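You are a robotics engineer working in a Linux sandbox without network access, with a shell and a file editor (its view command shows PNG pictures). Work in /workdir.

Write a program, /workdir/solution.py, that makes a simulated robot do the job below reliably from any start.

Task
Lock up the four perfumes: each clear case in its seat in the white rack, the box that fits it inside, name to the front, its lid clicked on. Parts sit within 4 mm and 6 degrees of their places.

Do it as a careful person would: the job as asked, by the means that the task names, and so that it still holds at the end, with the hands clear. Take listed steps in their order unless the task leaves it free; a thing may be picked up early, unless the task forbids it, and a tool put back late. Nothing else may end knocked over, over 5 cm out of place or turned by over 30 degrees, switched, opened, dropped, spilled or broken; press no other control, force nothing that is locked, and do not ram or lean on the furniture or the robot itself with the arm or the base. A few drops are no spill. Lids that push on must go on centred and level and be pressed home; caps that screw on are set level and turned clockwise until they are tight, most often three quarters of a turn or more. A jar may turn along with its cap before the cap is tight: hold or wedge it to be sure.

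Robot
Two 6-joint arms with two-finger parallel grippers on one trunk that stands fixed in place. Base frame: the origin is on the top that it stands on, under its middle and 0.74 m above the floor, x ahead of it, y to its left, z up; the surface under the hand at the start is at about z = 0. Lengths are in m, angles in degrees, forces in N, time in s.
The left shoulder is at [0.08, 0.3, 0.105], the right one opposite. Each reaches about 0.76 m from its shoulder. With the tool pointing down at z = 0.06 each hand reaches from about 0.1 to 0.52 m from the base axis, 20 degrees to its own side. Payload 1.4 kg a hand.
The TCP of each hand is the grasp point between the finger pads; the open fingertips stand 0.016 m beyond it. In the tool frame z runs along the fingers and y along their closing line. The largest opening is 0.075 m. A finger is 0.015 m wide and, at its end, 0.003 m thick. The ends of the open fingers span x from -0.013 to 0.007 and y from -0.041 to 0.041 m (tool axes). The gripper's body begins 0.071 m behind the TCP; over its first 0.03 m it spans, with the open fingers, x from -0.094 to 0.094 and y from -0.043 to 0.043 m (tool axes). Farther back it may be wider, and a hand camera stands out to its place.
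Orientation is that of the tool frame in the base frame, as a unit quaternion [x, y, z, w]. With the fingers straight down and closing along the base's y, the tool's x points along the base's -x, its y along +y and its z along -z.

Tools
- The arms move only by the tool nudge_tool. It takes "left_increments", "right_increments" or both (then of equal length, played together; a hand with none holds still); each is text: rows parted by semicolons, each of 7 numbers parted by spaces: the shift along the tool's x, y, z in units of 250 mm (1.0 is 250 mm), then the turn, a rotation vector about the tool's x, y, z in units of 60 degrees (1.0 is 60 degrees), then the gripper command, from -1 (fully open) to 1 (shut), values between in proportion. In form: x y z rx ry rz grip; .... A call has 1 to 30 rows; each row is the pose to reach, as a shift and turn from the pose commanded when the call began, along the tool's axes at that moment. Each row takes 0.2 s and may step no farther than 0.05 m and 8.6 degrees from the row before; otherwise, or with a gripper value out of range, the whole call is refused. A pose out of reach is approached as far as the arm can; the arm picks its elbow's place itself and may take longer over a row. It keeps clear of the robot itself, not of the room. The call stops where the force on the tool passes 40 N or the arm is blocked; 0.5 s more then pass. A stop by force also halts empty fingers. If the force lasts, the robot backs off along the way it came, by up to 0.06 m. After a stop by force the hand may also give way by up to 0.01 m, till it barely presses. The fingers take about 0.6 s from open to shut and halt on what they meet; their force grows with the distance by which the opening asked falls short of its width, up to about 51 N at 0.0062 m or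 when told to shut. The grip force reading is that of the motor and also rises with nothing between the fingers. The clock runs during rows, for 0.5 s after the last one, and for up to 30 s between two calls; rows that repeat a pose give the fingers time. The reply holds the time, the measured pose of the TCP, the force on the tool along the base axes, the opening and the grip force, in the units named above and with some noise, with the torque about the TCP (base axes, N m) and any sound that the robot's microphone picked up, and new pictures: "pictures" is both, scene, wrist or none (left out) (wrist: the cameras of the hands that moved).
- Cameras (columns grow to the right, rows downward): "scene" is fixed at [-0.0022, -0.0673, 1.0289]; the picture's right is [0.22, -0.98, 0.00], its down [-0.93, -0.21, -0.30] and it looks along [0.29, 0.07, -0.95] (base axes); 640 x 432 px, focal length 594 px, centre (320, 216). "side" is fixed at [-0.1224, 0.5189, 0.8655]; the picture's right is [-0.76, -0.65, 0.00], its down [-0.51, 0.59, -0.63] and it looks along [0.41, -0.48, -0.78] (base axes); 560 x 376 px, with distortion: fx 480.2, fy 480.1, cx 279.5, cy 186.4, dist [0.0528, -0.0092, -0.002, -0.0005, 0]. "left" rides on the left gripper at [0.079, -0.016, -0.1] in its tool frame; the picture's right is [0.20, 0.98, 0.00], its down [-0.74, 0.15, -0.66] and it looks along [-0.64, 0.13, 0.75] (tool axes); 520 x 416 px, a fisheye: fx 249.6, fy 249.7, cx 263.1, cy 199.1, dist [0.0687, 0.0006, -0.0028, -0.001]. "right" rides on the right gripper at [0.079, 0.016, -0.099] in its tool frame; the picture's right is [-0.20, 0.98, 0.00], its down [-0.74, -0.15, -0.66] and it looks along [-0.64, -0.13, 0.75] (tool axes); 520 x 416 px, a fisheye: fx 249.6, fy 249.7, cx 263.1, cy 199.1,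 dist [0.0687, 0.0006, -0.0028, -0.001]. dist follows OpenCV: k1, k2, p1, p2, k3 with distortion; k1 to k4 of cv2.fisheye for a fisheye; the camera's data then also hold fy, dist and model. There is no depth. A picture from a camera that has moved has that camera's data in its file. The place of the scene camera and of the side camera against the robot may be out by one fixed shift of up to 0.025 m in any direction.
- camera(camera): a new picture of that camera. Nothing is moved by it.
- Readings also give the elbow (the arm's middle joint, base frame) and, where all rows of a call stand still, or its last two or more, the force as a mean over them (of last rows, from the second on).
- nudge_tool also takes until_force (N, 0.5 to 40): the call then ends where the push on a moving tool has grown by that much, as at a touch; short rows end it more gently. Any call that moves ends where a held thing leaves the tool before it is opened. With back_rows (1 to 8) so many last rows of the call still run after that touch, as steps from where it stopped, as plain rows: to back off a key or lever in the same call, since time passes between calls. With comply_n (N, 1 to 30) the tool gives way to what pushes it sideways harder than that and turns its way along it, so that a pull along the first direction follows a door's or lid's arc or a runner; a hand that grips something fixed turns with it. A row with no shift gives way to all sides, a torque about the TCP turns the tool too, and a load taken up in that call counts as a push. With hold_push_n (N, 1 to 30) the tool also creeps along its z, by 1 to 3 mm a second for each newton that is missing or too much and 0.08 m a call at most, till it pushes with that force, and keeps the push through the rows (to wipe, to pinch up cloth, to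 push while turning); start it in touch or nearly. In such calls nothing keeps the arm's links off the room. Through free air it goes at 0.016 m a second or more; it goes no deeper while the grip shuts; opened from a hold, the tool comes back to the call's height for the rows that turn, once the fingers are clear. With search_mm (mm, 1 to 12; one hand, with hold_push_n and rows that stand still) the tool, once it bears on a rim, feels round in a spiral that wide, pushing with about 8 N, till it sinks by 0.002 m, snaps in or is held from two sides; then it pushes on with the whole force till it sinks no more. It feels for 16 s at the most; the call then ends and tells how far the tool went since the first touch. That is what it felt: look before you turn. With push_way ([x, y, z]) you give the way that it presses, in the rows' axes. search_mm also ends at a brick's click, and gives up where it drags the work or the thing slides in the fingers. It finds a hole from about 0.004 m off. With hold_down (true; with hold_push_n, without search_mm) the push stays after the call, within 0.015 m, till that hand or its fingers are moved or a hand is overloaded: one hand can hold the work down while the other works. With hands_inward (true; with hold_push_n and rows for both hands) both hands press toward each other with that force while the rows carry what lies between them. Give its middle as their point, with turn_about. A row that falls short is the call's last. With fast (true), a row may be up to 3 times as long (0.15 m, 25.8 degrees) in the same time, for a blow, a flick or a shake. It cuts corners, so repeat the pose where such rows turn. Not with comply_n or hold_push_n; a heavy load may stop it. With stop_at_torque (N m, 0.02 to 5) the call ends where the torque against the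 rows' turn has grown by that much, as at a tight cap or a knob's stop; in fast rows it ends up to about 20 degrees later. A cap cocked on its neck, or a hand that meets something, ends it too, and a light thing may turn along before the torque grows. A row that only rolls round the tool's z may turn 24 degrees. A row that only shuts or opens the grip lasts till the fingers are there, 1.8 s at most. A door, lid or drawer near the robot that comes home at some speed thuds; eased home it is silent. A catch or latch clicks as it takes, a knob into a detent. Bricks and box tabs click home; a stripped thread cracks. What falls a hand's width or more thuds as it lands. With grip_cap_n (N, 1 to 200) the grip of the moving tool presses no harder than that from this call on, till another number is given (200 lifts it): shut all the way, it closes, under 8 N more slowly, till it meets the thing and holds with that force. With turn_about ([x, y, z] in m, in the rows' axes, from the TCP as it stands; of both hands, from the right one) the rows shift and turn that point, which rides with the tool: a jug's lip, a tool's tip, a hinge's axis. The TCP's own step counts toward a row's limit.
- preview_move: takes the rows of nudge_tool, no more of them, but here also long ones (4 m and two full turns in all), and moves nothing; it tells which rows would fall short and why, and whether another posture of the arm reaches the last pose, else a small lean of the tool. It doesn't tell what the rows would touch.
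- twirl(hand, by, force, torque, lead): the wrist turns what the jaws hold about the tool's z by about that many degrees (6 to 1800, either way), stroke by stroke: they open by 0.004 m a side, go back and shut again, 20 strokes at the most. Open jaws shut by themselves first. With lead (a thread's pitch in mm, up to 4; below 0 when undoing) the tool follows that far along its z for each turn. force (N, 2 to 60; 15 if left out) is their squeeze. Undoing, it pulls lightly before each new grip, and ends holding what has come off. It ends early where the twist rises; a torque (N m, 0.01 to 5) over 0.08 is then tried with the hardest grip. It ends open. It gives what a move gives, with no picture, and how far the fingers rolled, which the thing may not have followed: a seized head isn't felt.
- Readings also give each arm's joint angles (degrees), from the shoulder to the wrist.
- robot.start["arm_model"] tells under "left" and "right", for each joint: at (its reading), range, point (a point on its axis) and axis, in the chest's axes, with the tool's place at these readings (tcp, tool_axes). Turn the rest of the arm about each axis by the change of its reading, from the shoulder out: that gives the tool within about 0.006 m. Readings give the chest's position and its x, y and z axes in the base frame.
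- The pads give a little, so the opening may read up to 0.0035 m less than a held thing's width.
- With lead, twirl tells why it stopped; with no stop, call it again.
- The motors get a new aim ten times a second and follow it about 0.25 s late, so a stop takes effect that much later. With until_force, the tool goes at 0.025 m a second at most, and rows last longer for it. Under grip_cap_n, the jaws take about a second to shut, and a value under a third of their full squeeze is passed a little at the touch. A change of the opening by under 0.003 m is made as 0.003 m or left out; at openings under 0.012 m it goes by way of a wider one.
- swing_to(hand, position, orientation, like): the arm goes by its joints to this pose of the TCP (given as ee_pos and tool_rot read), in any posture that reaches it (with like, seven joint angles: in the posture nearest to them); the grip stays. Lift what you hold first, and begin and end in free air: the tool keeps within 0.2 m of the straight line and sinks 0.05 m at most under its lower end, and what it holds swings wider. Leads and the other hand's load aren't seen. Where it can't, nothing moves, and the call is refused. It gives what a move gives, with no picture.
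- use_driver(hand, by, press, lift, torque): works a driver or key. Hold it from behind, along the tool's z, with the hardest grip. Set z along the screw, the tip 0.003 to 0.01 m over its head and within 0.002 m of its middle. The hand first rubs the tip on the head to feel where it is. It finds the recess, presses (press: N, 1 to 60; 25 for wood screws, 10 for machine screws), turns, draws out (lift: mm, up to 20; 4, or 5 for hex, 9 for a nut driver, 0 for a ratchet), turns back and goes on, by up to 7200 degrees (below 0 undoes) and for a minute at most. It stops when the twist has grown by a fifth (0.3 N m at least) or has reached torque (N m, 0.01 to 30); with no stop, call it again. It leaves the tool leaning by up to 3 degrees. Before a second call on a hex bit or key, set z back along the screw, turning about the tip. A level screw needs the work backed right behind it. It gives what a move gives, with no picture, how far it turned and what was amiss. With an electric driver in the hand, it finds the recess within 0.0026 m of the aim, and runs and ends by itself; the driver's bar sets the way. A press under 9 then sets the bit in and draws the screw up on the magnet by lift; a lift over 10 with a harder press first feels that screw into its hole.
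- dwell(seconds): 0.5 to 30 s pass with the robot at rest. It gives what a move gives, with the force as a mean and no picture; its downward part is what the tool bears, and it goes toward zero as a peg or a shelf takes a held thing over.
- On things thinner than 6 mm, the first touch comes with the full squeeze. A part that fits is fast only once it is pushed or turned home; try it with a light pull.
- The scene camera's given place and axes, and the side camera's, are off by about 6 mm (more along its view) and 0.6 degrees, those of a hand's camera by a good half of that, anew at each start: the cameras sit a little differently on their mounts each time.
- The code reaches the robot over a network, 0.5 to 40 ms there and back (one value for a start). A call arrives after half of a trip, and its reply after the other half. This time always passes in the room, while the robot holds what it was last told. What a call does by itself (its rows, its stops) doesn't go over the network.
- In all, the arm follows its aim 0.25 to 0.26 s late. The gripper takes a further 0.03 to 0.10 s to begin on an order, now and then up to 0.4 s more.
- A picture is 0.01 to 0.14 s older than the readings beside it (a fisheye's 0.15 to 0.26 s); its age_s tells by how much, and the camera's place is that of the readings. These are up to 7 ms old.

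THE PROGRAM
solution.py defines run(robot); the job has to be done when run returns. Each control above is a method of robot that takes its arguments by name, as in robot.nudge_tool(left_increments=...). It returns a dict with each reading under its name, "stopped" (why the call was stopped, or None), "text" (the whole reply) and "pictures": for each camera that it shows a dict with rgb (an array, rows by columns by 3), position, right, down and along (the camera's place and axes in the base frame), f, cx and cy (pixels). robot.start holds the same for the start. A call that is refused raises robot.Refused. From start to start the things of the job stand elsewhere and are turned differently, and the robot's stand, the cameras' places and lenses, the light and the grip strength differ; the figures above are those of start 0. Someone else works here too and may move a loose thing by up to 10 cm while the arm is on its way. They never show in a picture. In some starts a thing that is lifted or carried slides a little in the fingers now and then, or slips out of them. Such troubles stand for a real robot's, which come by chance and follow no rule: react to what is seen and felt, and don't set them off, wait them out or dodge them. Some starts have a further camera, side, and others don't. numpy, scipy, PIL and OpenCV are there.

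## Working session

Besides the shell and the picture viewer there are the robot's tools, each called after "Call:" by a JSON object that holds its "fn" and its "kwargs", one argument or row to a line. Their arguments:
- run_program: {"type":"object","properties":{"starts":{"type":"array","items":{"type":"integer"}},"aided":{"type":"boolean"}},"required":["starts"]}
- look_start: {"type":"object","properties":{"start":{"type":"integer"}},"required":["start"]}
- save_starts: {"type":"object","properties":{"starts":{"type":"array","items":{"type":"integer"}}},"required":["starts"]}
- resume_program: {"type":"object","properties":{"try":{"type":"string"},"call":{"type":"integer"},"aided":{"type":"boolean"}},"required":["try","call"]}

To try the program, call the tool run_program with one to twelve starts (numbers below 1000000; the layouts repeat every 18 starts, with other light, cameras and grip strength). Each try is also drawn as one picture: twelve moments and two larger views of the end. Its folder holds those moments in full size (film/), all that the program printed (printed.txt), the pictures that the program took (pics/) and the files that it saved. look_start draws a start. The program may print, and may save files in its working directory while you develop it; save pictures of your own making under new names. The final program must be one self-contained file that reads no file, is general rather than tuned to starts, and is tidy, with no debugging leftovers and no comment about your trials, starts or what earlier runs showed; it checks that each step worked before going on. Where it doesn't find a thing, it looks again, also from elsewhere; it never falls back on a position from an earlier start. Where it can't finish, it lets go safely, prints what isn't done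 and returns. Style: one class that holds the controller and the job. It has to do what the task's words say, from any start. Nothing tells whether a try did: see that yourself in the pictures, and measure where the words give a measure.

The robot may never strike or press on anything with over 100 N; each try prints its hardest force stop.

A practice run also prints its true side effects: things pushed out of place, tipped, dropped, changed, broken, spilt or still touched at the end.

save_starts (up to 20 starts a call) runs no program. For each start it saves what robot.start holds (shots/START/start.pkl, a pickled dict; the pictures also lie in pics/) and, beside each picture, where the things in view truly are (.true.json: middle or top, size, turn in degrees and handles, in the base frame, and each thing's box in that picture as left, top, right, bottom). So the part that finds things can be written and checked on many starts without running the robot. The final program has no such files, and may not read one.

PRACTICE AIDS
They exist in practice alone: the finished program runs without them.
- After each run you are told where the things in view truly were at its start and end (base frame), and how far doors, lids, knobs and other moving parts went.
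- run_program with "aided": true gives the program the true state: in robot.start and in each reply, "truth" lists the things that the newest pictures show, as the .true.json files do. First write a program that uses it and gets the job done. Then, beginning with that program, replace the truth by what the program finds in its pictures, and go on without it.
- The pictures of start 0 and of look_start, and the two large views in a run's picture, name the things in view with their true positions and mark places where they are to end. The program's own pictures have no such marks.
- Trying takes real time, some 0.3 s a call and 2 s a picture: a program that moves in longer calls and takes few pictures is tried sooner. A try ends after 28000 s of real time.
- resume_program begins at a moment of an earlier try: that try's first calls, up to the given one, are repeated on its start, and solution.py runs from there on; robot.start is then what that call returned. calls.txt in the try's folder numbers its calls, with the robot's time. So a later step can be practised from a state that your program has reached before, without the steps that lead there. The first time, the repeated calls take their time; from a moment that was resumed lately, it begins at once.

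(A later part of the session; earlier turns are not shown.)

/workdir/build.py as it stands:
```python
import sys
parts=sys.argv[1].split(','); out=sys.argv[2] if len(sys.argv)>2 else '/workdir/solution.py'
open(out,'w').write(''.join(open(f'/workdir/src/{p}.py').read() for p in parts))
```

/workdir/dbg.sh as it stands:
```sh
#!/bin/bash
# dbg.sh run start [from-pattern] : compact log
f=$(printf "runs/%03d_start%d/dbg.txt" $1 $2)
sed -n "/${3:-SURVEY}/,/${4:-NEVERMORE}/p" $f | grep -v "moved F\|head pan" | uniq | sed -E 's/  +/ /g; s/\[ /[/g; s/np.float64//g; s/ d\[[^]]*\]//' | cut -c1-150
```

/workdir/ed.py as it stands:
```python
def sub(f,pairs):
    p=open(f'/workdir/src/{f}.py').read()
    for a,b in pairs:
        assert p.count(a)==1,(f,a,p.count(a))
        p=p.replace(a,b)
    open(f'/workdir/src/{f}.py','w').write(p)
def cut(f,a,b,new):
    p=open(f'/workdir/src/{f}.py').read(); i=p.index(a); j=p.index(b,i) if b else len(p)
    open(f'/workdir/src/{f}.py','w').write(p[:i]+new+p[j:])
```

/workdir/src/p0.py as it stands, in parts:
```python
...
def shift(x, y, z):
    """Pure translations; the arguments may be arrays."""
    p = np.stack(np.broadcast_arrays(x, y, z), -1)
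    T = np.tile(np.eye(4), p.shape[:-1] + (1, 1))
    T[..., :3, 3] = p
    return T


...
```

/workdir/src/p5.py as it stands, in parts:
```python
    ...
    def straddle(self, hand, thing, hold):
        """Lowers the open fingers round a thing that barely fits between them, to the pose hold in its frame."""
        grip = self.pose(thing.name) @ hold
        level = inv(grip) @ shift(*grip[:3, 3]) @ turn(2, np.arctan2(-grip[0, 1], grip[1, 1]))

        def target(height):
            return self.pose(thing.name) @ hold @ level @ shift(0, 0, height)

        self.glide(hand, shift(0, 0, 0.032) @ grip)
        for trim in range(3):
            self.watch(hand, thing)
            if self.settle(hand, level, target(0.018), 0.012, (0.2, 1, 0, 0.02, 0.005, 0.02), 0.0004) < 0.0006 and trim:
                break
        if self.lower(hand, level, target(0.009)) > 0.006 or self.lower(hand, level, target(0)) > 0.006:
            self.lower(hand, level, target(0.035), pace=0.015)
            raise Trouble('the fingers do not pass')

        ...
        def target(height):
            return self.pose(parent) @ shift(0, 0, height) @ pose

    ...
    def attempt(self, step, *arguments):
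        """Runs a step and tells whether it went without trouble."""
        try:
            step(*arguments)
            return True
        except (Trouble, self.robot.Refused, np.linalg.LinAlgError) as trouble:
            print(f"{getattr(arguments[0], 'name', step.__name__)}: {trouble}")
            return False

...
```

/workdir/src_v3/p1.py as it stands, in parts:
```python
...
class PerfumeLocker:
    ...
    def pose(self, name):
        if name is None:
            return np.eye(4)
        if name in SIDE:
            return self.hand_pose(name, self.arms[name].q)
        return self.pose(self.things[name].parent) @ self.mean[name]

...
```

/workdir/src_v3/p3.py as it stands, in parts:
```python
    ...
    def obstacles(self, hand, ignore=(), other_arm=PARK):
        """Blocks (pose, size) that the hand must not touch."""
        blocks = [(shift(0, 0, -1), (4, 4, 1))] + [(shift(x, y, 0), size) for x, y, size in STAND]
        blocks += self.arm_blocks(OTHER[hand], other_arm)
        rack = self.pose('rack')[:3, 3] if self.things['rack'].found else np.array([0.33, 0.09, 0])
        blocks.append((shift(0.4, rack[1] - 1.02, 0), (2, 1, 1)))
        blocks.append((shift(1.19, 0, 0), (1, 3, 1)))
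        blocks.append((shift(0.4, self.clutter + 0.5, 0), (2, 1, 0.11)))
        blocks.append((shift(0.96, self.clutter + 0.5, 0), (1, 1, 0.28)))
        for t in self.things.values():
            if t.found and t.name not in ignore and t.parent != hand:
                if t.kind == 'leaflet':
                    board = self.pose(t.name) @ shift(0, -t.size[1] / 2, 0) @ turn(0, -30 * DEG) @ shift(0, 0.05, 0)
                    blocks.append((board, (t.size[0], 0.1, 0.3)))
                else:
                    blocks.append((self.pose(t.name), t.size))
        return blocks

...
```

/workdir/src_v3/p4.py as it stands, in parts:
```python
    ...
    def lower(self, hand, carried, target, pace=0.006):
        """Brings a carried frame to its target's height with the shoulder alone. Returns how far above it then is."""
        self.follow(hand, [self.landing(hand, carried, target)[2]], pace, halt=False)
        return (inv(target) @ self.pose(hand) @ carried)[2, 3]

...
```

```bash
cd /workdir; grep -h "FOUND\|found\|SEARCH" runs/01[4-9]_*/dbg.txt | grep -v SEARCH | cut -c1-130; grep -l "up0.0\|up-[01]" runs/01[4-9]_*/dbg.txt; grep -A12 "slipped" runs/017_start6/dbg.txt | cut -c1-130 | head -40
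```

```text
[203 475s]  FOUND broad box [ 411.3 -391.6   17. ] up0.0 done False TRUE [0.428, -0.384, 0.017] 90
[149 358s]  FOUND tall box [336.9 236.4  71.9] up1.0 done False TRUE [0.341, 0.236, 0.071] 0
[255 582s]  FOUND squat box [ 496.  -255.4   35. ] up1.0 done False TRUE [0.483, -0.258, 0.035] 0
[515 1238s] TROUBLE broad lid Trouble('the broad case is not to be found')
[537 1312s]  FOUND broad case [378.8   4.3  44.5] up1.0 done True TRUE [0.369, 0.01, 0.046] 0
[69 183s]  FOUND broad case [470.1 344.3  38. ] up1.0 done False TRUE [0.471, 0.343, 0.038] 0
[136 373s]  FOUND slim case [397.9 294.4  28.5] up0.0 done False TRUE [0.399, 0.293, 0.029] 90
[138 330s]  FOUND tall box [ 492.8 -212.9   59. ] up1.0 done False TRUE [0.496, -0.207, 0.059] 0
[173 424s]  FOUND tall box [ 137.8 -107.1   59. ] up1.0 done False TRUE [0.143, -0.103, 0.059] 0
[230 571s]  FOUND broad box [ 246.  -261.8   43. ] up1.0 done False TRUE [0.251, -0.257, 0.043] 0
[74 188s]  FOUND broad case [396.5 351.7  38. ] up1.0 done False TRUE [0.382, 0.357, 0.038] 0
[275 663s]  FOUND squat box [ 559.  -353.3   36. ] up-0.0 done False TRUE [0.565, -0.358, 0.035] 0
[299 710s]  FOUND squat box [ 560.3 -353.    35. ] up1.0 done False TRUE [0.565, -0.358, 0.035] 0
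[402 947s]  FOUND squat box [ 560.6 -353.8   35. ] up1.0 done False TRUE [0.565, -0.358, 0.035] 0
[417 986s]  FOUND squat box [ 564.2 -357.    35. ] up1.0 done False TRUE [0.569, -0.362, 0.035] 0
[43 124s]  FOUND squat case [173.7 286.8  30. ] up1.0 done False TRUE [0.174, 0.285, 0.03] 0
[39 116s]  FOUND tall case [349.5 300.9  54. ] up1.0 done False TRUE [0.346, 0.288, 0.054] 0
[92 247s]  FOUND tall case [349.2 300.8  54. ] up1.0 done False TRUE [0.346, 0.288, 0.054] 0
[242 562s]  FOUND tall lid [ 270.5 -102.3   14.5] up1.0 done False TRUE [0.271, -0.105, 0.015] 0
[141 343s]  FOUND tall box [145.4  65.   59. ] up1.0 done False TRUE [0.14, 0.069, 0.059] 0
[318 724s]  FOUND broad lid [195.1  60.9  14.5] up1.0 done False TRUE [0.186, 0.062, 0.015] 0
[137 331s]  FOUND squat box [ 558.4 -345.4   35. ] up1.0 done False TRUE [0.559, -0.351, 0.035] 0
runs/014_start2/dbg.txt
runs/017_start11/dbg.txt
runs/017_start8/dbg.txt
[126 302s] TROUBLE tall box Trouble('it slipped out of the fingers')
[126 302s] SEARCH tall box [ 487.  -217.7   32.2]
[131 311s]  view 35 right [ 307.3 -156.6  231.1]
[133 316s]  view 36 right [ 504.2 -282.5  286.9]
[137 330s]  view 37 left [433.7  41.3 214. ]
[138 330s]  pic 37 r *tab:95/72 d[ 1.5  0.7 -0.7  0.  -0.1 -3.2]
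[138 330s]  pic 37 r *tab:91/60 d[-0.9  1.2 -1.1  0.1  0.1 -0.9]
[138 330s]  pic 37 l *tab:93/122 d[-0.6 -0.4  0.1 -0.   0.  -0.3]
[138 330s]  FOUND tall box [ 492.8 -212.9   59. ] up1.0 done False TRUE [0.496, -0.207, 0.059] 0
[138 330s] PLAN tall box right w34 t35 half0 at [ 492.8 -212.9    0. ] up1.0 stand [ 120. -120.] up1
[142 345s]  pic 38 r *tab:97/122 d[-0.9  0.4 -0.4  0.1 -0.   0.1]
[144 351s]  grip 34.0 f17.9 centre 0.0
[146 353s]  pic 39 r *tab:94/86 d[ 0.3 -1.   0.9 -2.2 -0.5 -0.6]
--
[160 393s] TROUBLE tall box Trouble('it slipped out of the fingers')
[160 393s] SEARCH tall box [141.2 -94.9  30.7]
[167 410s]  view 42 right [ 110.9 -185.3  272.5]
[170 418s]  view 43 left [ 49.4 123.2 215.3]
[172 424s]  view 44 left [278.2 -12.3 283.5]
[173 424s]  pic 44 r *tab:100/92 d[ 1.6 -1.  -0.3  0.2  0.3 94. ]
[173 424s]  pic 44 l *tab:99/112 d[-0.7  1.2  0.6  0.2  0.2  0.7]
[173 424s]  pic 44 l *tab:97/122 d[-0.1 -0.7  0.2  0.1  0.   0.1]
[173 424s]  FOUND tall box [ 137.8 -107.1   59. ] up1.0 done False TRUE [0.143, -0.103, 0.059] 0
[173 424s] PLAN slim box right w48 t10 half0 at [ 369.6 -338.9    0. ] up1.0 stand [150.  50.] up1
[177 438s]  pic 45 r *slb:100/122 d[ 0.3  0.6 -0.6  0.2 -0.  -0.2]
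[179 444s]  grip 47.9 f18.0 centre 0.7
[181 446s]  pic 46 r *slb:96/85 d[ 3.9 -0.4  0.1  0.2 -0.8 -0. ]
```

```bash
cd /workdir; export OMP_NUM_THREADS=1 OPENBLAS_NUM_THREADS=1; python3 - <<'E'
from ed import *
sub('p5',[("""        if self.lower(hand, level, target(0.009)) > 0.006 or self.lower(hand, level, target(0)) > 0.006:
""","""        lag = self.lower(hand, level, target(0.009))
        if lag > 0.009 or self.lower(hand, level, target(-lag)) > lag + 0.006:
"""),("(Trouble, self.robot.Refused, np.linalg.LinAlgError)","(Trouble, self.robot.Refused, ValueError)")])
sub('p3',[("""        rack = self.pose('rack')[:3, 3] if self.things['rack'].found else np.array([0.33, 0.09, 0])
        blocks.append((shift(0.4, rack[1] - 1.02, 0), (2, 1, 1)))
""","""        blocks.append((shift(0.4, self.pose('rack')[1, 3] - 1.02, 0), (2, 1, 1)))
""")])
E
python3 build.py rec,p0,p1,p2,p2b,p3,p4,p5,dev,dev2; python3 tk.py plain 0 2 | tail -5
```

```text
0 ok 8s regrips 2 
1 ok 8s regrips 3 
```

Call:
{"fn": "run_program", "kwargs": {
  "starts": [101,102,103,104,105,106,107,108,109,110,111,112],
  "aided": true
}}

```text
start 101: the program ran to its end; ended at 731 s after 319 calls; force stops 0; side effects: none; picture: runs/020_start101/film.png
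truly, at the start (base frame, m): perfume rack middle [0.372, 0.007, 0.011], turned -90.0 degrees; tall security case middle [0.293, 0.35, 0.054], turned -72.0 degrees; perfume box middle [0.421, -0.219, 0.059], turned -14.0 degrees; slim security case middle [0.442, 0.242, 0.046], turned -76.0 degrees; perfume box middle [0.34, -0.373, 0.051], turned -56.0 degrees; broad security case middle [0.473, 0.345, 0.038], turned -148.0 degrees; perfume box middle [0.319, -0.227, 0.043], turned -82.0 degrees; squat security case middle [0.344, 0.253, 0.03], turned -94.0 degrees; perfume box middle [0.473, -0.379, 0.035], turned -91.0 degrees; tall case lid middle [0.222, -0.039, 0.015], turned -102.0 degrees; slim case lid middle [0.266, 0.064, 0.015], turned -114.0 degrees; broad case lid middle [0.216, -0.147, 0.015], turned -71.0 degrees; squat case lid middle [0.255, 0.173, 0.015], turned 107.0 degrees; buff tester bottle middle [0.43, 0.49, 0.037], turned -99.0 degrees; bottle pump middle [0.33, 0.503, 0.052], turned -90.0 degrees; pump holder middle [0.33, 0.535, 0.028], turned -90.0 degrees
truly, at the end (base frame, m): perfume rack middle [0.372, 0.007, 0.011], turned -90.0 degrees; tall security case middle [0.373, 0.149, 0.062], turned -90.0 degrees; perfume box middle [0.371, 0.147, 0.071], turned -90.0 degrees; slim security case middle [0.372, 0.071, 0.054], turned -90.0 degrees; perfume box middle [0.372, 0.07, 0.063], turned -90.0 degrees; broad security case middle [0.372, -0.017, 0.046], turned 90.0 degrees; perfume box middle [0.372, -0.016, 0.055], turned -90.0 degrees; squat security case middle [0.372, -0.119, 0.038], turned -90.0 degrees; perfume box middle [0.372, -0.119, 0.047], turned -90.0 degrees; tall case lid middle [0.373, 0.149, 0.124], turned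 -90.0 degrees; slim case lid middle [0.372, 0.071, 0.108], turned -90.0 degrees; broad case lid middle [0.372, -0.017, 0.092], turned -89.0 degrees; squat case lid middle [0.372, -0.119, 0.076], turned 90.0 degrees; bottle pump middle [0.33, 0.503, 0.052], turned -90.0 degrees; bottle pump middle [0.33, 0.567, 0.052], turned -90.0 degrees; pump holder middle [0.33, 0.535, 0.028], turned -90.0 degrees
calls 319 pics 80 sim 731 real 1145 cpu 47

start 102: the program ran to its end; ended at 855 s after 367 calls; force stops 0; side effects: none; picture: runs/020_start102/film.png
truly, at the start (base frame, m): perfume rack middle [0.326, -0.051, 0.011], turned -84.0 degrees; tall security case middle [0.246, 0.331, 0.054], turned -110.0 degrees; perfume box middle [0.388, -0.27, 0.059], turned -101.0 degrees; slim security case middle [0.383, 0.195, 0.046], turned 150.0 degrees; perfume box middle [0.162, -0.39, 0.051], turned -76.0 degrees; broad security case middle [0.425, 0.344, 0.038], turned -106.0 degrees; perfume box middle [0.312, -0.316, 0.043], turned -84.0 degrees; squat security case middle [0.197, 0.217, 0.03], turned -76.0 degrees; perfume box middle [0.381, -0.383, 0.035], turned 109.0 degrees; tall case lid middle [0.19, -0.107, 0.015], turned -59.0 degrees; slim case lid middle [0.206, -0.012, 0.015], turned -103.0 degrees; broad case lid middle [0.193, -0.266, 0.015], turned -166.0 degrees; squat case lid middle [0.193, 0.105, 0.015], turned -85.0 degrees; buff tester bottle middle [0.38, 0.44, 0.037], turned -99.0 degrees; bottle pump middle [0.28, 0.453, 0.052], turned -90.0 degrees; swab pot middle [0.445, 0.48, 0.039], turned 90.0 degrees
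truly, at the end (base frame, m): perfume rack middle [0.326, -0.051, 0.011], turned -84.0 degrees; tall security case middle [0.312, 0.091, 0.062], turned 97.0 degrees; perfume box middle [0.311, 0.091, 0.071], turned -82.0 degrees; slim security case middle [0.319, 0.015, 0.054], turned 94.0 degrees; perfume box middle [0.318, 0.014, 0.063], turned -86.0 degrees; broad security case middle [0.327, -0.073, 0.046], turned 95.0 degrees; perfume box middle [0.326, -0.074, 0.055], turned -84.0 degrees; squat security case middle [0.337, -0.174, 0.038], turned -84.0 degrees; perfume box middle [0.336, -0.175, 0.047], turned -84.0 degrees; tall case lid middle [0.312, 0.091, 0.124], turned -84.0 degrees; slim case lid middle [0.319, 0.015, 0.108], turned -87.0 degrees; broad case lid middle [0.327, -0.073, 0.092], turned 95.0 degrees; squat case lid middle [0.337, -0.174, 0.076], turned -84.0 degrees; bottle pump middle [0.28, 0.453, 0.052], turned -90.0 degrees; bottle pump middle [0.28, 0.517, 0.052], turned -90.0 degrees; pump holder middle [0.28, 0.485, 0.028], turned -90.0 degrees
calls 367 pics 89 sim 855 real 1346 cpu 52

start 103: the program ran to its end; ended at 1028 s after 443 calls; force stops 0; side effects: none; picture: runs/020_start103/film.png
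truly, at the start (base frame, m): perfume rack middle [0.378, -0.048, 0.011], turned -92.0 degrees; tall security case middle [0.346, 0.288, 0.054], turned -102.0 degrees; perfume box middle [0.44, -0.286, 0.059], turned -121.0 degrees; slim security case middle [0.478, 0.215, 0.046], turned -129.0 degrees; perfume box middle [0.228, -0.359, 0.051], turned -107.0 degrees; broad security case middle [0.458, 0.333, 0.038], turned -73.0 degrees; perfume box middle [0.366, -0.319, 0.043], turned -80.0 degrees; squat security case middle [0.359, 0.191, 0.03], turned -95.0 degrees; perfume box middle [0.536, -0.34, 0.035], turned -97.0 degrees; tall case lid middle [0.285, -0.075, 0.015], turned -84.0 degrees; slim case lid middle [0.274, 0.058, 0.015], turned -95.0 degrees; broad case lid middle [0.265, -0.209, 0.015], turned -98.0 degrees; squat case lid middle [0.194, 0.066, 0.015], turned 90.0 degrees; buff tester bottle middle [0.43, 0.44, 0.037], turned -99.0 degrees; bottle pump middle [0.33, 0.453, 0.052], turned -90.0 degrees; pump holder middle [0.33, 0.485, 0.028], turned -90.0 degrees
truly, at the end (base frame, m): perfume rack middle [0.378, -0.048, 0.011], turned -92.0 degrees; tall security case middle [0.384, 0.095, 0.062], turned 87.0 degrees; perfume box middle [0.384, 0.095, 0.071], turned -94.0 degrees; slim security case middle [0.381, 0.018, 0.054], turned 88.0 degrees; perfume box middle [0.38, 0.018, 0.063], turned -92.0 degrees; broad security case middle [0.377, -0.071, 0.046], turned 88.0 degrees; perfume box middle [0.376, -0.07, 0.055], turned -92.0 degrees; squat security case middle [0.373, -0.173, 0.038], turned 87.0 degrees; perfume box middle [0.374, -0.173, 0.047], turned -93.0 degrees; tall case lid middle [0.384, 0.095, 0.124], turned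 -93.0 degrees; slim case lid middle [0.381, 0.018, 0.108], turned -92.0 degrees; broad case lid middle [0.377, -0.071, 0.092], turned -92.0 degrees; squat case lid middle [0.373, -0.173, 0.076], turned 86.0 degrees; bottle pump middle [0.33, 0.453, 0.052], turned -90.0 degrees; bottle pump middle [0.33, 0.517, 0.052], turned -90.0 degrees; pump holder middle [0.33, 0.485, 0.028], turned -90.0 degrees
calls 443 pics 112 sim 1028 real 1544 cpu 63

start 104: the program ran to its end; ended at 834 s after 359 calls; force stops 0; side effects: none; picture: runs/020_start104/film.png
truly, at the start (base frame, m): perfume rack middle [0.379, -0.002, 0.011], turned -81.0 degrees; tall security case middle [0.212, 0.29, 0.054], turned -49.0 degrees; perfume box middle [0.379, -0.243, 0.059], turned -100.0 degrees; slim security case middle [0.387, 0.253, 0.046], turned -117.0 degrees; perfume box middle [0.255, -0.328, 0.051], turned 131.0 degrees; broad security case middle [0.358, 0.354, 0.038], turned -30.0 degrees; perfume box middle [0.261, -0.239, 0.043], turned -88.0 degrees; squat security case middle [0.307, 0.247, 0.03], turned -102.0 degrees; perfume box middle [0.463, -0.307, 0.035], turned -126.0 degrees; tall case lid middle [0.213, -0.093, 0.015], turned -95.0 degrees; slim case lid middle [0.262, 0.026, 0.015], turned -71.0 degrees; broad case lid middle [0.127, -0.07, 0.015], turned -71.0 degrees; squat case lid middle [0.185, 0.179, 0.015], turned -65.0 degrees; buff tester bottle middle [0.38, 0.49, 0.037], turned -99.0 degrees; bottle pump middle [0.28, 0.503, 0.052], turned -90.0 degrees; swab pot middle [0.445, 0.53, 0.039], turned 90.0 degrees
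truly, at the end (base frame, m): perfume rack middle [0.379, -0.002, 0.011], turned -81.0 degrees; tall security case middle [0.356, 0.139, 0.062], turned -81.0 degrees; perfume box middle [0.355, 0.14, 0.071], turned -82.0 degrees; slim security case middle [0.369, 0.062, 0.054], turned 98.0 degrees; perfume box middle [0.367, 0.061, 0.063], turned -82.0 degrees; broad security case middle [0.383, -0.025, 0.046], turned -81.0 degrees; perfume box middle [0.382, -0.027, 0.055], turned -81.0 degrees; squat security case middle [0.398, -0.124, 0.038], turned 98.0 degrees; perfume box middle [0.399, -0.125, 0.047], turned -82.0 degrees; tall case lid middle [0.356, 0.139, 0.124], turned -82.0 degrees; slim case lid middle [0.369, 0.062, 0.108], turned -83.0 degrees; broad case lid middle [0.383, -0.025, 0.092], turned -81.0 degrees; squat case lid middle [0.398, -0.124, 0.076], turned -82.0 degrees; bottle pump middle [0.28, 0.503, 0.052], turned -90.0 degrees; bottle pump middle [0.28, 0.567, 0.052], turned -90.0 degrees; pump holder middle [0.28, 0.535, 0.028], turned -90.0 degrees
T 284 broad lid it is not where it should be
calls 359 pics 91 sim 834 real 1306 cpu 52

start 105: the program ran to its end; ended at 1021 s after 436 calls; force stops 0; side effects: none; picture: runs/020_start105/film.png
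truly, at the start (base frame, m): perfume rack middle [0.401, 0.054, 0.011], turned -100.0 degrees; tall security case middle [0.348, 0.396, 0.054], turned -82.0 degrees; perfume box middle [0.435, -0.234, 0.059], turned -114.0 degrees; slim security case middle [0.436, 0.286, 0.046], turned -150.0 degrees; perfume box middle [0.259, -0.326, 0.051], turned 137.0 degrees; broad security case middle [0.449, 0.382, 0.038], turned 117.0 degrees; perfume box middle [0.3, -0.184, 0.043], turned -91.0 degrees; squat security case middle [0.335, 0.3, 0.03], turned -95.0 degrees; perfume box middle [0.556, -0.315, 0.035], turned 15.0 degrees; tall case lid middle [0.286, 0.013, 0.015], turned 178.0 degrees; slim case lid middle [0.273, 0.108, 0.015], turned -88.0 degrees; broad case lid middle [0.202, -0.054, 0.015], turned -71.0 degrees; squat case lid middle [0.216, 0.204, 0.015], turned -103.0 degrees; buff tester bottle middle [0.43, 0.54, 0.037], turned -99.0 degrees; bottle pump middle [0.33, 0.553, 0.052], turned -90.0 degrees; swab pot middle [0.495, 0.58, 0.039], turned 90.0 degrees
truly, at the end (base frame, m): perfume rack middle [0.401, 0.054, 0.011], turned -100.0 degrees; tall security case middle [0.424, 0.195, 0.062], turned -101.0 degrees; perfume box middle [0.425, 0.196, 0.071], turned -101.0 degrees; slim security case middle [0.411, 0.119, 0.054], turned 80.0 degrees; perfume box middle [0.413, 0.121, 0.063], turned -100.0 degrees; broad security case middle [0.397, 0.03, 0.046], turned 80.0 degrees; perfume box middle [0.398, 0.029, 0.055], turned -100.0 degrees; squat security case middle [0.379, -0.069, 0.038], turned -100.0 degrees; perfume box middle [0.378, -0.069, 0.047], turned -100.0 degrees; tall case lid middle [0.424, 0.195, 0.124], turned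 -101.0 degrees; slim case lid middle [0.411, 0.119, 0.108], turned -100.0 degrees; broad case lid middle [0.397, 0.03, 0.092], turned -101.0 degrees; squat case lid middle [0.379, -0.069, 0.076], turned -100.0 degrees; bottle pump middle [0.33, 0.553, 0.052], turned -90.0 degrees; pump holder middle [0.33, 0.585, 0.028], turned -90.0 degrees; bottle pump middle [0.33, 0.617, 0.052], turned -90.0 degrees
T 33 squat case it is not where it should be
T 51 squat case it slipped out of the fingers
calls 436 pics 107 sim 1022 real 1535 cpu 65

start 106: the program ran to its end; ended at 840 s after 368 calls; force stops 0; side effects: none; picture: runs/020_start106/film.png
truly, at the start (base frame, m): perfume rack middle [0.411, -0.091, 0.011], turned -90.0 degrees; tall security case middle [0.344, 0.251, 0.054], turned -115.0 degrees; perfume box middle [0.475, -0.335, 0.059], turned 83.0 degrees; slim security case middle [0.449, 0.15, 0.046], turned -110.0 degrees; perfume box middle [0.209, -0.421, 0.051], turned -114.0 degrees; broad security case middle [0.418, 0.262, 0.038], turned -94.0 degrees; perfume box middle [0.334, -0.329, 0.043], turned -67.0 degrees; squat security case middle [0.352, 0.149, 0.03], turned -92.0 degrees; perfume box middle [0.554, -0.357, 0.035], turned -114.0 degrees; tall case lid middle [0.256, -0.145, 0.015], turned -148.0 degrees; slim case lid middle [0.295, -0.038, 0.015], turned -90.0 degrees; broad case lid middle [0.264, -0.286, 0.015], turned -92.0 degrees; squat case lid middle [0.185, -0.042, 0.015], turned -78.0 degrees; buff tester bottle middle [0.43, 0.39, 0.037], turned -99.0 degrees; bottle pump middle [0.33, 0.403, 0.052], turned -90.0 degrees; pump holder middle [0.33, 0.435, 0.028], turned -90.0 degrees
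truly, at the end (base frame, m): perfume rack middle [0.411, -0.091, 0.011], turned -90.0 degrees; tall security case middle [0.411, 0.052, 0.062], turned -90.0 degrees; perfume box middle [0.411, 0.051, 0.071], turned -90.0 degrees; slim security case middle [0.411, -0.026, 0.054], turned -91.0 degrees; perfume box middle [0.412, -0.025, 0.063], turned -91.0 degrees; broad security case middle [0.411, -0.114, 0.046], turned 90.0 degrees; perfume box middle [0.41, -0.113, 0.055], turned -90.0 degrees; squat security case middle [0.411, -0.217, 0.038], turned -89.0 degrees; perfume box middle [0.41, -0.217, 0.047], turned -89.0 degrees; tall case lid middle [0.411, 0.052, 0.124], turned -91.0 degrees; slim case lid middle [0.411, -0.026, 0.108], turned -91.0 degrees; broad case lid middle [0.411, -0.114, 0.092], turned -89.0 degrees; squat case lid middle [0.411, -0.217, 0.076], turned -89.0 degrees; bottle pump middle [0.33, 0.403, 0.052], turned -90.0 degrees; bottle pump middle [0.33, 0.467, 0.052], turned -90.0 degrees; pump holder middle [0.33, 0.435, 0.028], turned -90.0 degrees
T 247 tall lid it is not where it should be
calls 368 pics 95 sim 840 real 1263 cpu 55

start 107: the program ran to its end; ended at 870 s after 386 calls; force stops 0; side effects: none; picture: runs/020_start107/film.png
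truly, at the start (base frame, m): perfume rack middle [0.419, -0.048, 0.011], turned -94.0 degrees; tall security case middle [0.262, 0.27, 0.054], turned -77.0 degrees; perfume box middle [0.415, -0.286, 0.059], turned 157.0 degrees; slim security case middle [0.454, 0.189, 0.046], turned 129.0 degrees; perfume box middle [0.252, -0.287, 0.051], turned 160.0 degrees; broad security case middle [0.573, 0.275, 0.038], turned -73.0 degrees; perfume box middle [0.322, -0.278, 0.043], turned -81.0 degrees; squat security case middle [0.333, 0.208, 0.03], turned -89.0 degrees; perfume box middle [0.443, -0.383, 0.035], turned -72.0 degrees; tall case lid middle [0.282, -0.15, 0.015], turned -166.0 degrees; slim case lid middle [0.263, -0.038, 0.015], turned -72.0 degrees; broad case lid middle [0.183, -0.16, 0.015], turned -94.0 degrees; squat case lid middle [0.211, 0.109, 0.015], turned -63.0 degrees; buff tester bottle middle [0.43, 0.44, 0.037], turned -99.0 degrees; bottle pump middle [0.33, 0.453, 0.052], turned -90.0 degrees; pump holder middle [0.33, 0.485, 0.028], turned -90.0 degrees
truly, at the end (base frame, m): perfume rack middle [0.419, -0.048, 0.011], turned -94.0 degrees; tall security case middle [0.429, 0.094, 0.062], turned -95.0 degrees; perfume box middle [0.427, 0.094, 0.071], turned -95.0 degrees; slim security case middle [0.424, 0.018, 0.054], turned 87.0 degrees; perfume box middle [0.422, 0.018, 0.063], turned -94.0 degrees; broad security case middle [0.417, -0.071, 0.046], turned -94.0 degrees; perfume box middle [0.415, -0.072, 0.055], turned -94.0 degrees; squat security case middle [0.41, -0.172, 0.038], turned -94.0 degrees; perfume box middle [0.408, -0.173, 0.047], turned -94.0 degrees; tall case lid middle [0.429, 0.094, 0.124], turned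 -95.0 degrees; slim case lid middle [0.424, 0.018, 0.108], turned -93.0 degrees; broad case lid middle [0.417, -0.071, 0.092], turned -94.0 degrees; squat case lid middle [0.41, -0.172, 0.076], turned -94.0 degrees; bottle pump middle [0.33, 0.453, 0.052], turned -90.0 degrees; bottle pump middle [0.33, 0.517, 0.052], turned -90.0 degrees; pump holder middle [0.33, 0.485, 0.028], turned -90.0 degrees
calls 386 pics 99 sim 870 real 1315 cpu 55

start 108: the program ran to its end; ended at 898 s after 393 calls; force stops 0; side effects: none; picture: runs/020_start108/film.png
truly, at the start (base frame, m): perfume rack middle [0.378, 0.047, 0.011], turned -101.0 degrees; tall security case middle [0.288, 0.419, 0.054], turned 110.0 degrees; perfume box middle [0.446, -0.171, 0.059], turned -89.0 degrees; slim security case middle [0.433, 0.321, 0.046], turned -64.0 degrees; perfume box middle [0.235, -0.284, 0.051], turned -92.0 degrees; broad security case middle [0.387, 0.428, 0.038], turned 127.0 degrees; perfume box middle [0.299, -0.204, 0.043], turned -117.0 degrees; squat security case middle [0.301, 0.297, 0.03], turned -81.0 degrees; perfume box middle [0.485, -0.266, 0.035], turned -111.0 degrees; tall case lid middle [0.257, -0.033, 0.015], turned -81.0 degrees; slim case lid middle [0.206, 0.164, 0.015], turned -86.0 degrees; broad case lid middle [0.125, -0.11, 0.015], turned -76.0 degrees; squat case lid middle [0.103, 0.087, 0.015], turned -78.0 degrees; buff tester bottle middle [0.38, 0.54, 0.037], turned -99.0 degrees; perfume rack leaflet middle [0.579, 0.06, 0.133], turned -90.0 degrees; bottle pump middle [0.28, 0.553, 0.052], turned -90.0 degrees
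truly, at the end (base frame, m): perfume rack middle [0.378, 0.047, 0.011], turned -101.0 degrees; tall security case middle [0.404, 0.187, 0.062], turned 80.0 degrees; perfume box middle [0.404, 0.186, 0.071], turned -100.0 degrees; slim security case middle [0.391, 0.112, 0.054], turned -100.0 degrees; perfume box middle [0.39, 0.112, 0.063], turned -100.0 degrees; broad security case middle [0.374, 0.023, 0.046], turned 80.0 degrees; perfume box middle [0.373, 0.023, 0.055], turned -101.0 degrees; squat security case middle [0.355, -0.076, 0.038], turned 79.0 degrees; perfume box middle [0.353, -0.077, 0.047], turned -101.0 degrees; tall case lid middle [0.404, 0.187, 0.124], turned -100.0 degrees; slim case lid middle [0.391, 0.112, 0.108], turned -100.0 degrees; broad case lid middle [0.374, 0.023, 0.092], turned -101.0 degrees; squat case lid middle [0.355, -0.076, 0.076], turned -101.0 degrees; bottle pump middle [0.28, 0.553, 0.052], turned -90.0 degrees; buff tester bottle middle [0.38, 0.54, 0.037], turned -99.0 degrees; pump holder middle [0.28, 0.585, 0.028], turned -90.0 degrees
calls 393 pics 100 sim 898 real 1409 cpu 55

start 109: the program ran to its end; ended at 978 s after 416 calls; force stops 0; side effects: none; picture: runs/020_start109/film.png
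truly, at the start (base frame, m): perfume rack middle [0.422, -0.052, 0.011], turned -89.0 degrees; tall security case middle [0.24, 0.304, 0.054], turned -62.0 degrees; perfume box middle [0.414, -0.301, 0.059], turned -107.0 degrees; slim security case middle [0.424, 0.177, 0.046], turned 25.0 degrees; perfume box middle [0.373, -0.405, 0.051], turned -174.0 degrees; broad security case middle [0.339, 0.285, 0.038], turned -172.0 degrees; perfume box middle [0.349, -0.294, 0.043], turned -109.0 degrees; squat security case middle [0.344, 0.203, 0.03], turned -90.0 degrees; perfume box middle [0.489, -0.411, 0.035], turned -125.0 degrees; tall case lid middle [0.29, -0.114, 0.015], turned -116.0 degrees; slim case lid middle [0.256, 0.009, 0.015], turned -130.0 degrees; broad case lid middle [0.166, -0.142, 0.015], turned 43.0 degrees; squat case lid middle [0.145, 0.069, 0.015], turned 66.0 degrees; buff tester bottle middle [0.43, 0.44, 0.037], turned -99.0 degrees; bottle pump middle [0.33, 0.453, 0.052], turned -90.0 degrees; pump holder middle [0.33, 0.485, 0.028], turned -90.0 degrees
truly, at the end (base frame, m): perfume rack middle [0.422, -0.052, 0.011], turned -89.0 degrees; tall security case middle [0.418, 0.091, 0.062], turned -89.0 degrees; perfume box middle [0.419, 0.089, 0.071], turned -90.0 degrees; slim security case middle [0.42, 0.013, 0.054], turned -88.0 degrees; perfume box middle [0.421, 0.015, 0.063], turned -88.0 degrees; broad security case middle [0.422, -0.075, 0.046], turned 92.0 degrees; perfume box middle [0.422, -0.076, 0.055], turned -88.0 degrees; squat security case middle [0.424, -0.176, 0.038], turned -88.0 degrees; perfume box middle [0.424, -0.177, 0.047], turned -88.0 degrees; tall case lid middle [0.418, 0.091, 0.124],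 turned -90.0 degrees; slim case lid middle [0.42, 0.013, 0.108], turned -89.0 degrees; broad case lid middle [0.422, -0.075, 0.092], turned -88.0 degrees; squat case lid middle [0.424, -0.176, 0.076], turned 92.0 degrees; bottle pump middle [0.33, 0.453, 0.052], turned -90.0 degrees; bottle pump middle [0.33, 0.517, 0.052], turned -90.0 degrees; pump holder middle [0.33, 0.485, 0.028], turned -90.0 degrees
T 239 squat box it slipped out of the fingers
calls 416 pics 103 sim 978 real 1484 cpu 56

start 110: the program ran to its end; ended at 996 s after 450 calls; force stops 0; side effects: none; picture: runs/020_start110/film.png
truly, at the start (base frame, m): perfume rack middle [0.412, -0.052, 0.011], turned -89.0 degrees; tall security case middle [0.339, 0.332, 0.054], turned -86.0 degrees; perfume box middle [0.489, -0.3, 0.059], turned 157.0 degrees; slim security case middle [0.429, 0.212, 0.046], turned 107.0 degrees; perfume box middle [0.283, -0.367, 0.051], turned -62.0 degrees; broad security case middle [0.478, 0.301, 0.038], turned -98.0 degrees; perfume box middle [0.361, -0.295, 0.043], turned 75.0 degrees; squat security case middle [0.354, 0.2, 0.03], turned -95.0 degrees; perfume box middle [0.363, -0.434, 0.035], turned -124.0 degrees; tall case lid middle [0.229, -0.102, 0.015], turned -95.0 degrees; slim case lid middle [0.271, 0.066, 0.015], turned -123.0 degrees; broad case lid middle [0.303, -0.197, 0.015], turned -122.0 degrees; squat case lid middle [0.246, 0.177, 0.015], turned 62.0 degrees; buff tester bottle middle [0.43, 0.44, 0.037], turned -99.0 degrees; bottle pump middle [0.33, 0.453, 0.052], turned -90.0 degrees; pump holder middle [0.33, 0.485, 0.028], turned -90.0 degrees
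truly, at the end (base frame, m): perfume rack middle [0.412, -0.052, 0.011], turned -89.0 degrees; tall security case middle [0.411, 0.09, 0.062], turned -91.0 degrees; perfume box middle [0.409, 0.092, 0.071], turned -91.0 degrees; slim security case middle [0.411, 0.012, 0.054], turned 91.0 degrees; perfume box middle [0.411, 0.014, 0.063], turned -89.0 degrees; broad security case middle [0.412, -0.077, 0.046], turned 90.0 degrees; perfume box middle [0.413, -0.077, 0.055], turned -89.0 degrees; squat security case middle [0.413, -0.178, 0.038], turned -89.0 degrees; perfume box middle [0.413, -0.177, 0.047], turned -88.0 degrees; tall case lid middle [0.41, 0.09, 0.124], turned -91.0 degrees; slim case lid middle [0.411, 0.012, 0.108], turned -89.0 degrees; broad case lid middle [0.412, -0.077, 0.092], turned -90.0 degrees; squat case lid middle [0.413, -0.178, 0.076], turned 92.0 degrees; bottle pump middle [0.33, 0.453, 0.052], turned -90.0 degrees; bottle pump middle [0.33, 0.517, 0.052], turned -90.0 degrees; pump holder middle [0.33, 0.485, 0.028], turned -90.0 degrees
T 236 squat box it sticks
calls 450 pics 120 sim 996 real 1605 cpu 55

start 111: the program ran to its end; ended at 896 s after 390 calls; force stops 0; side effects: none; picture: runs/020_start111/film.png
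truly, at the start (base frame, m): perfume rack middle [0.41, 0.005, 0.011], turned -81.0 degrees; tall security case middle [0.22, 0.275, 0.054], turned -69.0 degrees; perfume box middle [0.534, -0.23, 0.059], turned -81.0 degrees; slim security case middle [0.476, 0.251, 0.046], turned -59.0 degrees; perfume box middle [0.375, -0.31, 0.051], turned -69.0 degrees; broad security case middle [0.456, 0.343, 0.038], turned -55.0 degrees; perfume box middle [0.342, -0.229, 0.043], turned -66.0 degrees; squat security case middle [0.361, 0.253, 0.03], turned -83.0 degrees; perfume box middle [0.477, -0.232, 0.035], turned -83.0 degrees; tall case lid middle [0.285, -0.107, 0.015], turned -91.0 degrees; slim case lid middle [0.281, -0.001, 0.015], turned -124.0 degrees; broad case lid middle [0.145, -0.019, 0.015], turned -56.0 degrees; squat case lid middle [0.206, 0.165, 0.015], turned -76.0 degrees; buff tester bottle middle [0.43, 0.49, 0.037], turned -99.0 degrees; bottle pump middle [0.33, 0.503, 0.052], turned -90.0 degrees; pump holder middle [0.33, 0.535, 0.028], turned -90.0 degrees
truly, at the end (base frame, m): perfume rack middle [0.41, 0.005, 0.011], turned -81.0 degrees; tall security case middle [0.388, 0.147, 0.062], turned -80.0 degrees; perfume box middle [0.387, 0.148, 0.071], turned -80.0 degrees; slim security case middle [0.4, 0.07, 0.054], turned -82.0 degrees; perfume box middle [0.402, 0.068, 0.063], turned -82.0 degrees; broad security case middle [0.414, -0.017, 0.046], turned -81.0 degrees; perfume box middle [0.412, -0.018, 0.055], turned -81.0 degrees; squat security case middle [0.429, -0.118, 0.038], turned -81.0 degrees; perfume box middle [0.428, -0.119, 0.047], turned -81.0 degrees; tall case lid middle [0.388, 0.147, 0.124], turned -80.0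 degrees; slim case lid middle [0.4, 0.07, 0.108], turned 97.0 degrees; broad case lid middle [0.414, -0.017, 0.092], turned -80.0 degrees; squat case lid middle [0.429, -0.118, 0.076], turned -80.0 degrees; bottle pump middle [0.33, 0.503, 0.052], turned -90.0 degrees; pump holder middle [0.33, 0.535, 0.028], turned -90.0 degrees; buff tester bottle middle [0.43, 0.49, 0.037], turned -99.0 degrees
calls 390 pics 96 sim 896 real 1377 cpu 59

start 112: the program ran to its end; ended at 974 s after 428 calls; force stops 0; side effects: none; picture: runs/020_start112/film.png
truly, at the start (base frame, m): perfume rack middle [0.393, -0.001, 0.011], turned -92.0 degrees; tall security case middle [0.268, 0.252, 0.054], turned 96.0 degrees; perfume box middle [0.485, -0.225, 0.059], turned -79.0 degrees; slim security case middle [0.441, 0.237, 0.046], turned -93.0 degrees; perfume box middle [0.273, -0.347, 0.051], turned 4.0 degrees; broad security case middle [0.427, 0.368, 0.038], turned -88.0 degrees; perfume box middle [0.315, -0.263, 0.043], turned -68.0 degrees; squat security case middle [0.363, 0.255, 0.03], turned -106.0 degrees; perfume box middle [0.525, -0.346, 0.035], turned -66.0 degrees; tall case lid middle [0.279, -0.033, 0.015], turned -87.0 degrees; slim case lid middle [0.286, 0.056, 0.015], turned -100.0 degrees; broad case lid middle [0.175, -0.006, 0.015], turned -60.0 degrees; squat case lid middle [0.25, 0.159, 0.015], turned -73.0 degrees; buff tester bottle middle [0.43, 0.49, 0.037], turned -99.0 degrees; bottle pump middle [0.33, 0.503, 0.052], turned -90.0 degrees; pump holder middle [0.33, 0.535, 0.028], turned -90.0 degrees
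truly, at the end (base frame, m): perfume rack middle [0.393, -0.001, 0.011], turned -92.0 degrees; tall security case middle [0.396, 0.142, 0.062], turned 88.0 degrees; perfume box middle [0.395, 0.141, 0.071], turned -92.0 degrees; slim security case middle [0.393, 0.064, 0.054], turned -92.0 degrees; perfume box middle [0.394, 0.064, 0.063], turned -92.0 degrees; broad security case middle [0.392, -0.023, 0.046], turned 88.0 degrees; perfume box middle [0.391, -0.022, 0.055], turned -93.0 degrees; squat security case middle [0.388, -0.126, 0.038], turned 89.0 degrees; perfume box middle [0.388, -0.127, 0.047], turned -92.0 degrees; tall case lid middle [0.396, 0.142, 0.124], turned -91.0 degrees; slim case lid middle [0.393, 0.064, 0.108], turned -92.0 degrees; broad case lid middle [0.392, -0.023, 0.092], turned -92.0 degrees; squat case lid middle [0.388, -0.126, 0.076], turned -91.0 degrees; bottle pump middle [0.33, 0.503, 0.052], turned -90.0 degrees; bottle pump middle [0.33, 0.567, 0.052], turned -90.0 degrees; pump holder middle [0.33, 0.535, 0.028], turned -90.0 degrees
T 66 broad case the other arm is in the way
T 235 squat box it slipped out of the fingers
T 333 slim lid it is not where it should be
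calls 428 pics 109 sim 974 real 1505 cpu 62
```

```bash
cd /workdir; ls runs/020_start110 | grep -v "^ck_"; ls runs/020_start110/film; ./dbg.sh 20 110 | grep -B14 -A14 "sticks" | cut -c1-150; echo -----; ./dbg.sh 20 112 | grep -B6 -A6 "in the way" | cut -c1-190; echo ----; ./dbg.sh 20 105 | head -40 | cut -c1-150
```

```text
calls.txt
dbg.txt
film
film.png
log.pkl
pics
printed.txt
solution.py
states.pkl
00_0s.png
01_31s.png
02_93s.png
03_120s.png
04_176s.png
05_227s.png
06_325s.png
07_402s.png
08_561s.png
09_693s.png
10_901s.png
11_996s.png
[206 479s] pic 55 r rack:90/44 brc:83/62 *brb:100/45 EST[2.7 -1.6 91.1] TRUE[3. -1. 91.] y0 t3/0
[209 489s] settle [6.1 -2.3] -> [0.1 0.2 0.1 0.6 0.7] n 2 h 10.8
[210 489s] pic 56 r rack:93/44 brc:88/69 *brb:100/45 EST[1.1 -0.6 82.9] TRUE[1. -0. 83.] y1 t2/0
[210 489s] settle [0.2 0.3] -> [0.2 0.3 0.1 0.6 0.6] n 0 h 10.9
[215 498s] pic 57 r rack:77/59 brc:85/81 *brb:91/59 EST[-0.2 0.4 -0. ] TRUE[0. 1. 0.] y-1 t0/0
[215 498s] PLAN squat box right w34 t15 half0 at [347.7 -438.5 0. ] up1.0 
[218 505s] pic 58 r *sqb:96/116
[220 510s] grip 33.9 f17.7 centre -1.2
[222 513s] pic 59 r rack:95/92 *sqb:100/43
[224 518s] pic 60 r rack:84/50 sqc:76/63 *sqb:97/43 EST[-0.8 -0.8 73.6] TRUE[5. -1. 76.] y1 t3/0
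[229 532s] settle [4. -3.7] -> [-0.2 0.7 0.3 0.1 -1.2] n 4 h 10.3
[230 532s] pic 61 r rack:86/51 sqc:47/59! *sqb:100/43 EST[0.6 -0.4 65.7] TRUE[3. -2. 69.] y0 t2/0
[231 535s] settle [-0.8 1. ] -> [0.4 0.1 0.3 0.1 0. ] n 1 h 9.7
[235 544s] push [0 0 -8] rel [-1.2 3. 52.3 4.5 1.6 -0.1] clicked False
[236 546s] TROUBLE squat box Trouble('it sticks')
[239 553s] pic 62 r rack:86/50 sqc:51/60! *sqb:73/67 EST[-0.2 -0. 73.8] TRUE[5. -3. 77.] y2 t1/0
[240 553s] pic 63 l rack:84/276 sqc:56/93! *sqb:89/88 EST[-5.7 -0.1 75.4] TRUE[5. -3. 77.] y2 t1/0
[243 561s] settle [-1.4 -0.3] -> [-0.2 -0.5 0. 0.2 -0.2] n 2 h 9.8
[244 561s] pic 64 r rack:86/44 sqc:62/59! *sqb:91/67 EST[2.4 3.5 66.7] TRUE[-1. -4. 68.] y1 t2/0
[245 561s] pic 65 l rack:81/275 sqc:54/68! *sqb:97/87 EST[2.1 3.4 67.3] TRUE[-1. -4. 68.] y1 t2/0
[246 565s] settle [-3. -4.1] -> [-0.3 -0. -0.8 0.4 -0.2] n 1 h 10.6
[247 565s] pic 66 r rack:82/46 sqc:72/59 *sqb:94/67 EST[-0.8 0.1 66.7] TRUE[1. -1. 68.] y0 t1/0
[248 565s] pic 67 l rack:80/275 sqc:52/72! *sqb:95/87 EST[-1. 0.2 67.3] TRUE[1. -1. 68.] y0 t1/0
[250 571s] settle [0.7 -0.4] -> [0. -0. -0.8 0.6 0.3] n 2 h 10.0
[256 585s] pic 68 r rack:77/53 sqc:68/47! *sqb:21/55! EST[0. 0. -0.] TRUE[2. 1. 0.] y1 t11/11
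[257 587s] view 69 right [329.1 -311.8 220. ]
[258 587s] pic 69 r rack:92/68 sqc:58/53! *sqb:32/59! EST[-0. 0. -0.] TRUE[2. 1. 0.] y1 t11/11
[260 597s] view 70 left [279.4 -19.8 190.9]
[261 597s] pic 70 l rack:88/77 sqc:30/43! *sqb:55/43 EST[-1.2 -0.3 -0. ] TRUE[2. 1. 0.] y1 t11/11
-----
[56 148s] pic 19 l rack:68/95 *sqc:83/125 EST[-0.3 -0.1 -0. ] TRUE[-0.4 0.3 0. ] y1 t0/0
[56 148s] PLAN broad case left w43 t20 half0 at [450.3 354.3 0. ] up1.0 
[60 160s] pic 20 l *brc:91/173
[62 165s] grip 42.6 f28.0 centre -0.8
[64 167s] pic 21 l *brc:93/110
[64 167s] REPLAN broad case left w43 t19 half0 at [447.3 354.2 23.7] up1.0 stand [210. -170.] up1
[66 178s] TROUBLE broad case Trouble('the other arm is in the way')
[66 178s] REPLAN broad case left w43 t19 half0 at [204.4 -162.5 45.9] up1.0 stand [200. -160.] up1
[69 183s] pic 22 l rack:91/193 *brc:85/117
[72 190s] PLAN broad case left w43 t30 half0 at [200. -160. 0.] up1.0 
[75 194s] pic 23 l rack:98/177 *brc:81/173
[77 199s] grip 42.6 f28.0 centre -1.2
[79 201s] pic 24 l rack:93/198 *brc:79/105
----
[30 73s] SURVEY missing [] marks [(3.5), (1.0), (4.0), (1.5)]
[30 73s] PLAN squat case left w43 t25 half0 at [343.8 296.9 0. ] up1.0 
[33 100s] pic 13 l rack:94/19 *sqc:7/180!
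[33 100s] TROUBLE squat case Trouble('it is not where it should be')
[33 100s] SEARCH squat case [343.6 296.8 0. ]
[35 104s] view 14 left [273.9 210.4 273.5]
[38 115s] view 15 left [181.5 421.8 235.8]
[41 125s] view 16 right [295.4 -90.6 206.6]
[42 125s] pic 16 l *sqc:86/150
[42 125s] pic 16 l *sqc:86/94
[42 125s] pic 16 r *sqc:65/160
[42 125s] FOUND squat case [288.1 229.2 30. ] up1.0 done False TRUE [0.28, 0.232, 0.03] 0
[42 125s] PLAN squat case left w43 t25 half1 at [288.1 229.2 0. ] up1.0 
[46 141s] pic 17 l rack:85/177 *sqc:87/180
[48 145s] grip 42.6 f27.8 centre 0.0
[50 147s] pic 18 l rack:85/179 *sqc:79/103
[51 150s] TROUBLE squat case Trouble('it slipped out of the fingers')
[51 150s] SEARCH squat case [372. 104.1 88. ]
[55 157s] view 19 left [316.1 265.8 240. ]
[58 168s] view 20 right [266.9 -82.3 227. ]
[61 176s] view 21 left [54.6 179. 220.6]
[62 176s] pic 21 l *sqc:75/131
[62 176s] pic 21 r *sqc:89/155
[62 176s] pic 21 l brc:37/85! *sqc:81/145
[62 176s] FOUND squat case [331.1 88.2 30. ] up1.0 done False TRUE [0.322, 0.093, 0.03] 0
[62 176s] PLAN broad case left w43 t15 half1 at [458.5 379.6 0. ] up1.0 
[65 186s] pic 22 l rack:97/48 *brc:89/173
[67 191s] grip 42.5 f29.1 centre 0.8
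[69 193s] pic 23 l rack:91/198 *brc:92/118
[71 200s] pic 24 l rack:87/124 *brc:81/110 EST[-2.2 0.4 35.9] TRUE[-3.3 0.5 36. ] y1 t3/0
[74 208s] settle [1.3 -1. ] -> [-0.1 0.3 0.1 0.2 0.3] n 2 h 8.9
[75 208s] pic 25 l rack:88/120 *brc:82/110 EST[0.4 0.9 23.1] TRUE[-0.2 0.1 23. ] y1 t1/0
[75 208s] settle [0.1 -0.1] -> [0.1 -0.1 0.2 -0. 0.4] n 0 h 9.1
[78 214s] push [0 0 -8] rel [0.9 0.2 0.4 1.3 -0.6 0.5] clicked False
[79 214s] pic 26 l rack:78/109 *brc:89/64 EST[0.5 0.3 0.3] TRUE[-0.2 0.1 1. ] y1 t1/0
[83 220s] pic 27 l rack:88/140 *brc:96/122 EST[-0.1 -0.1 -0. ] TRUE[-1. -1.1 0. ] y1 t0/0
[83 220s] PLAN slim case left w43 t25 half0 at [445.4 282.8 0. ] up1.0 
[87 230s] pic 28 l rack:92/41 *slc:98/163
[89 235s] grip 42.5 f27.7 centre 1.1
[91 237s] pic 29 l rack:91/37 *slc:97/108
```

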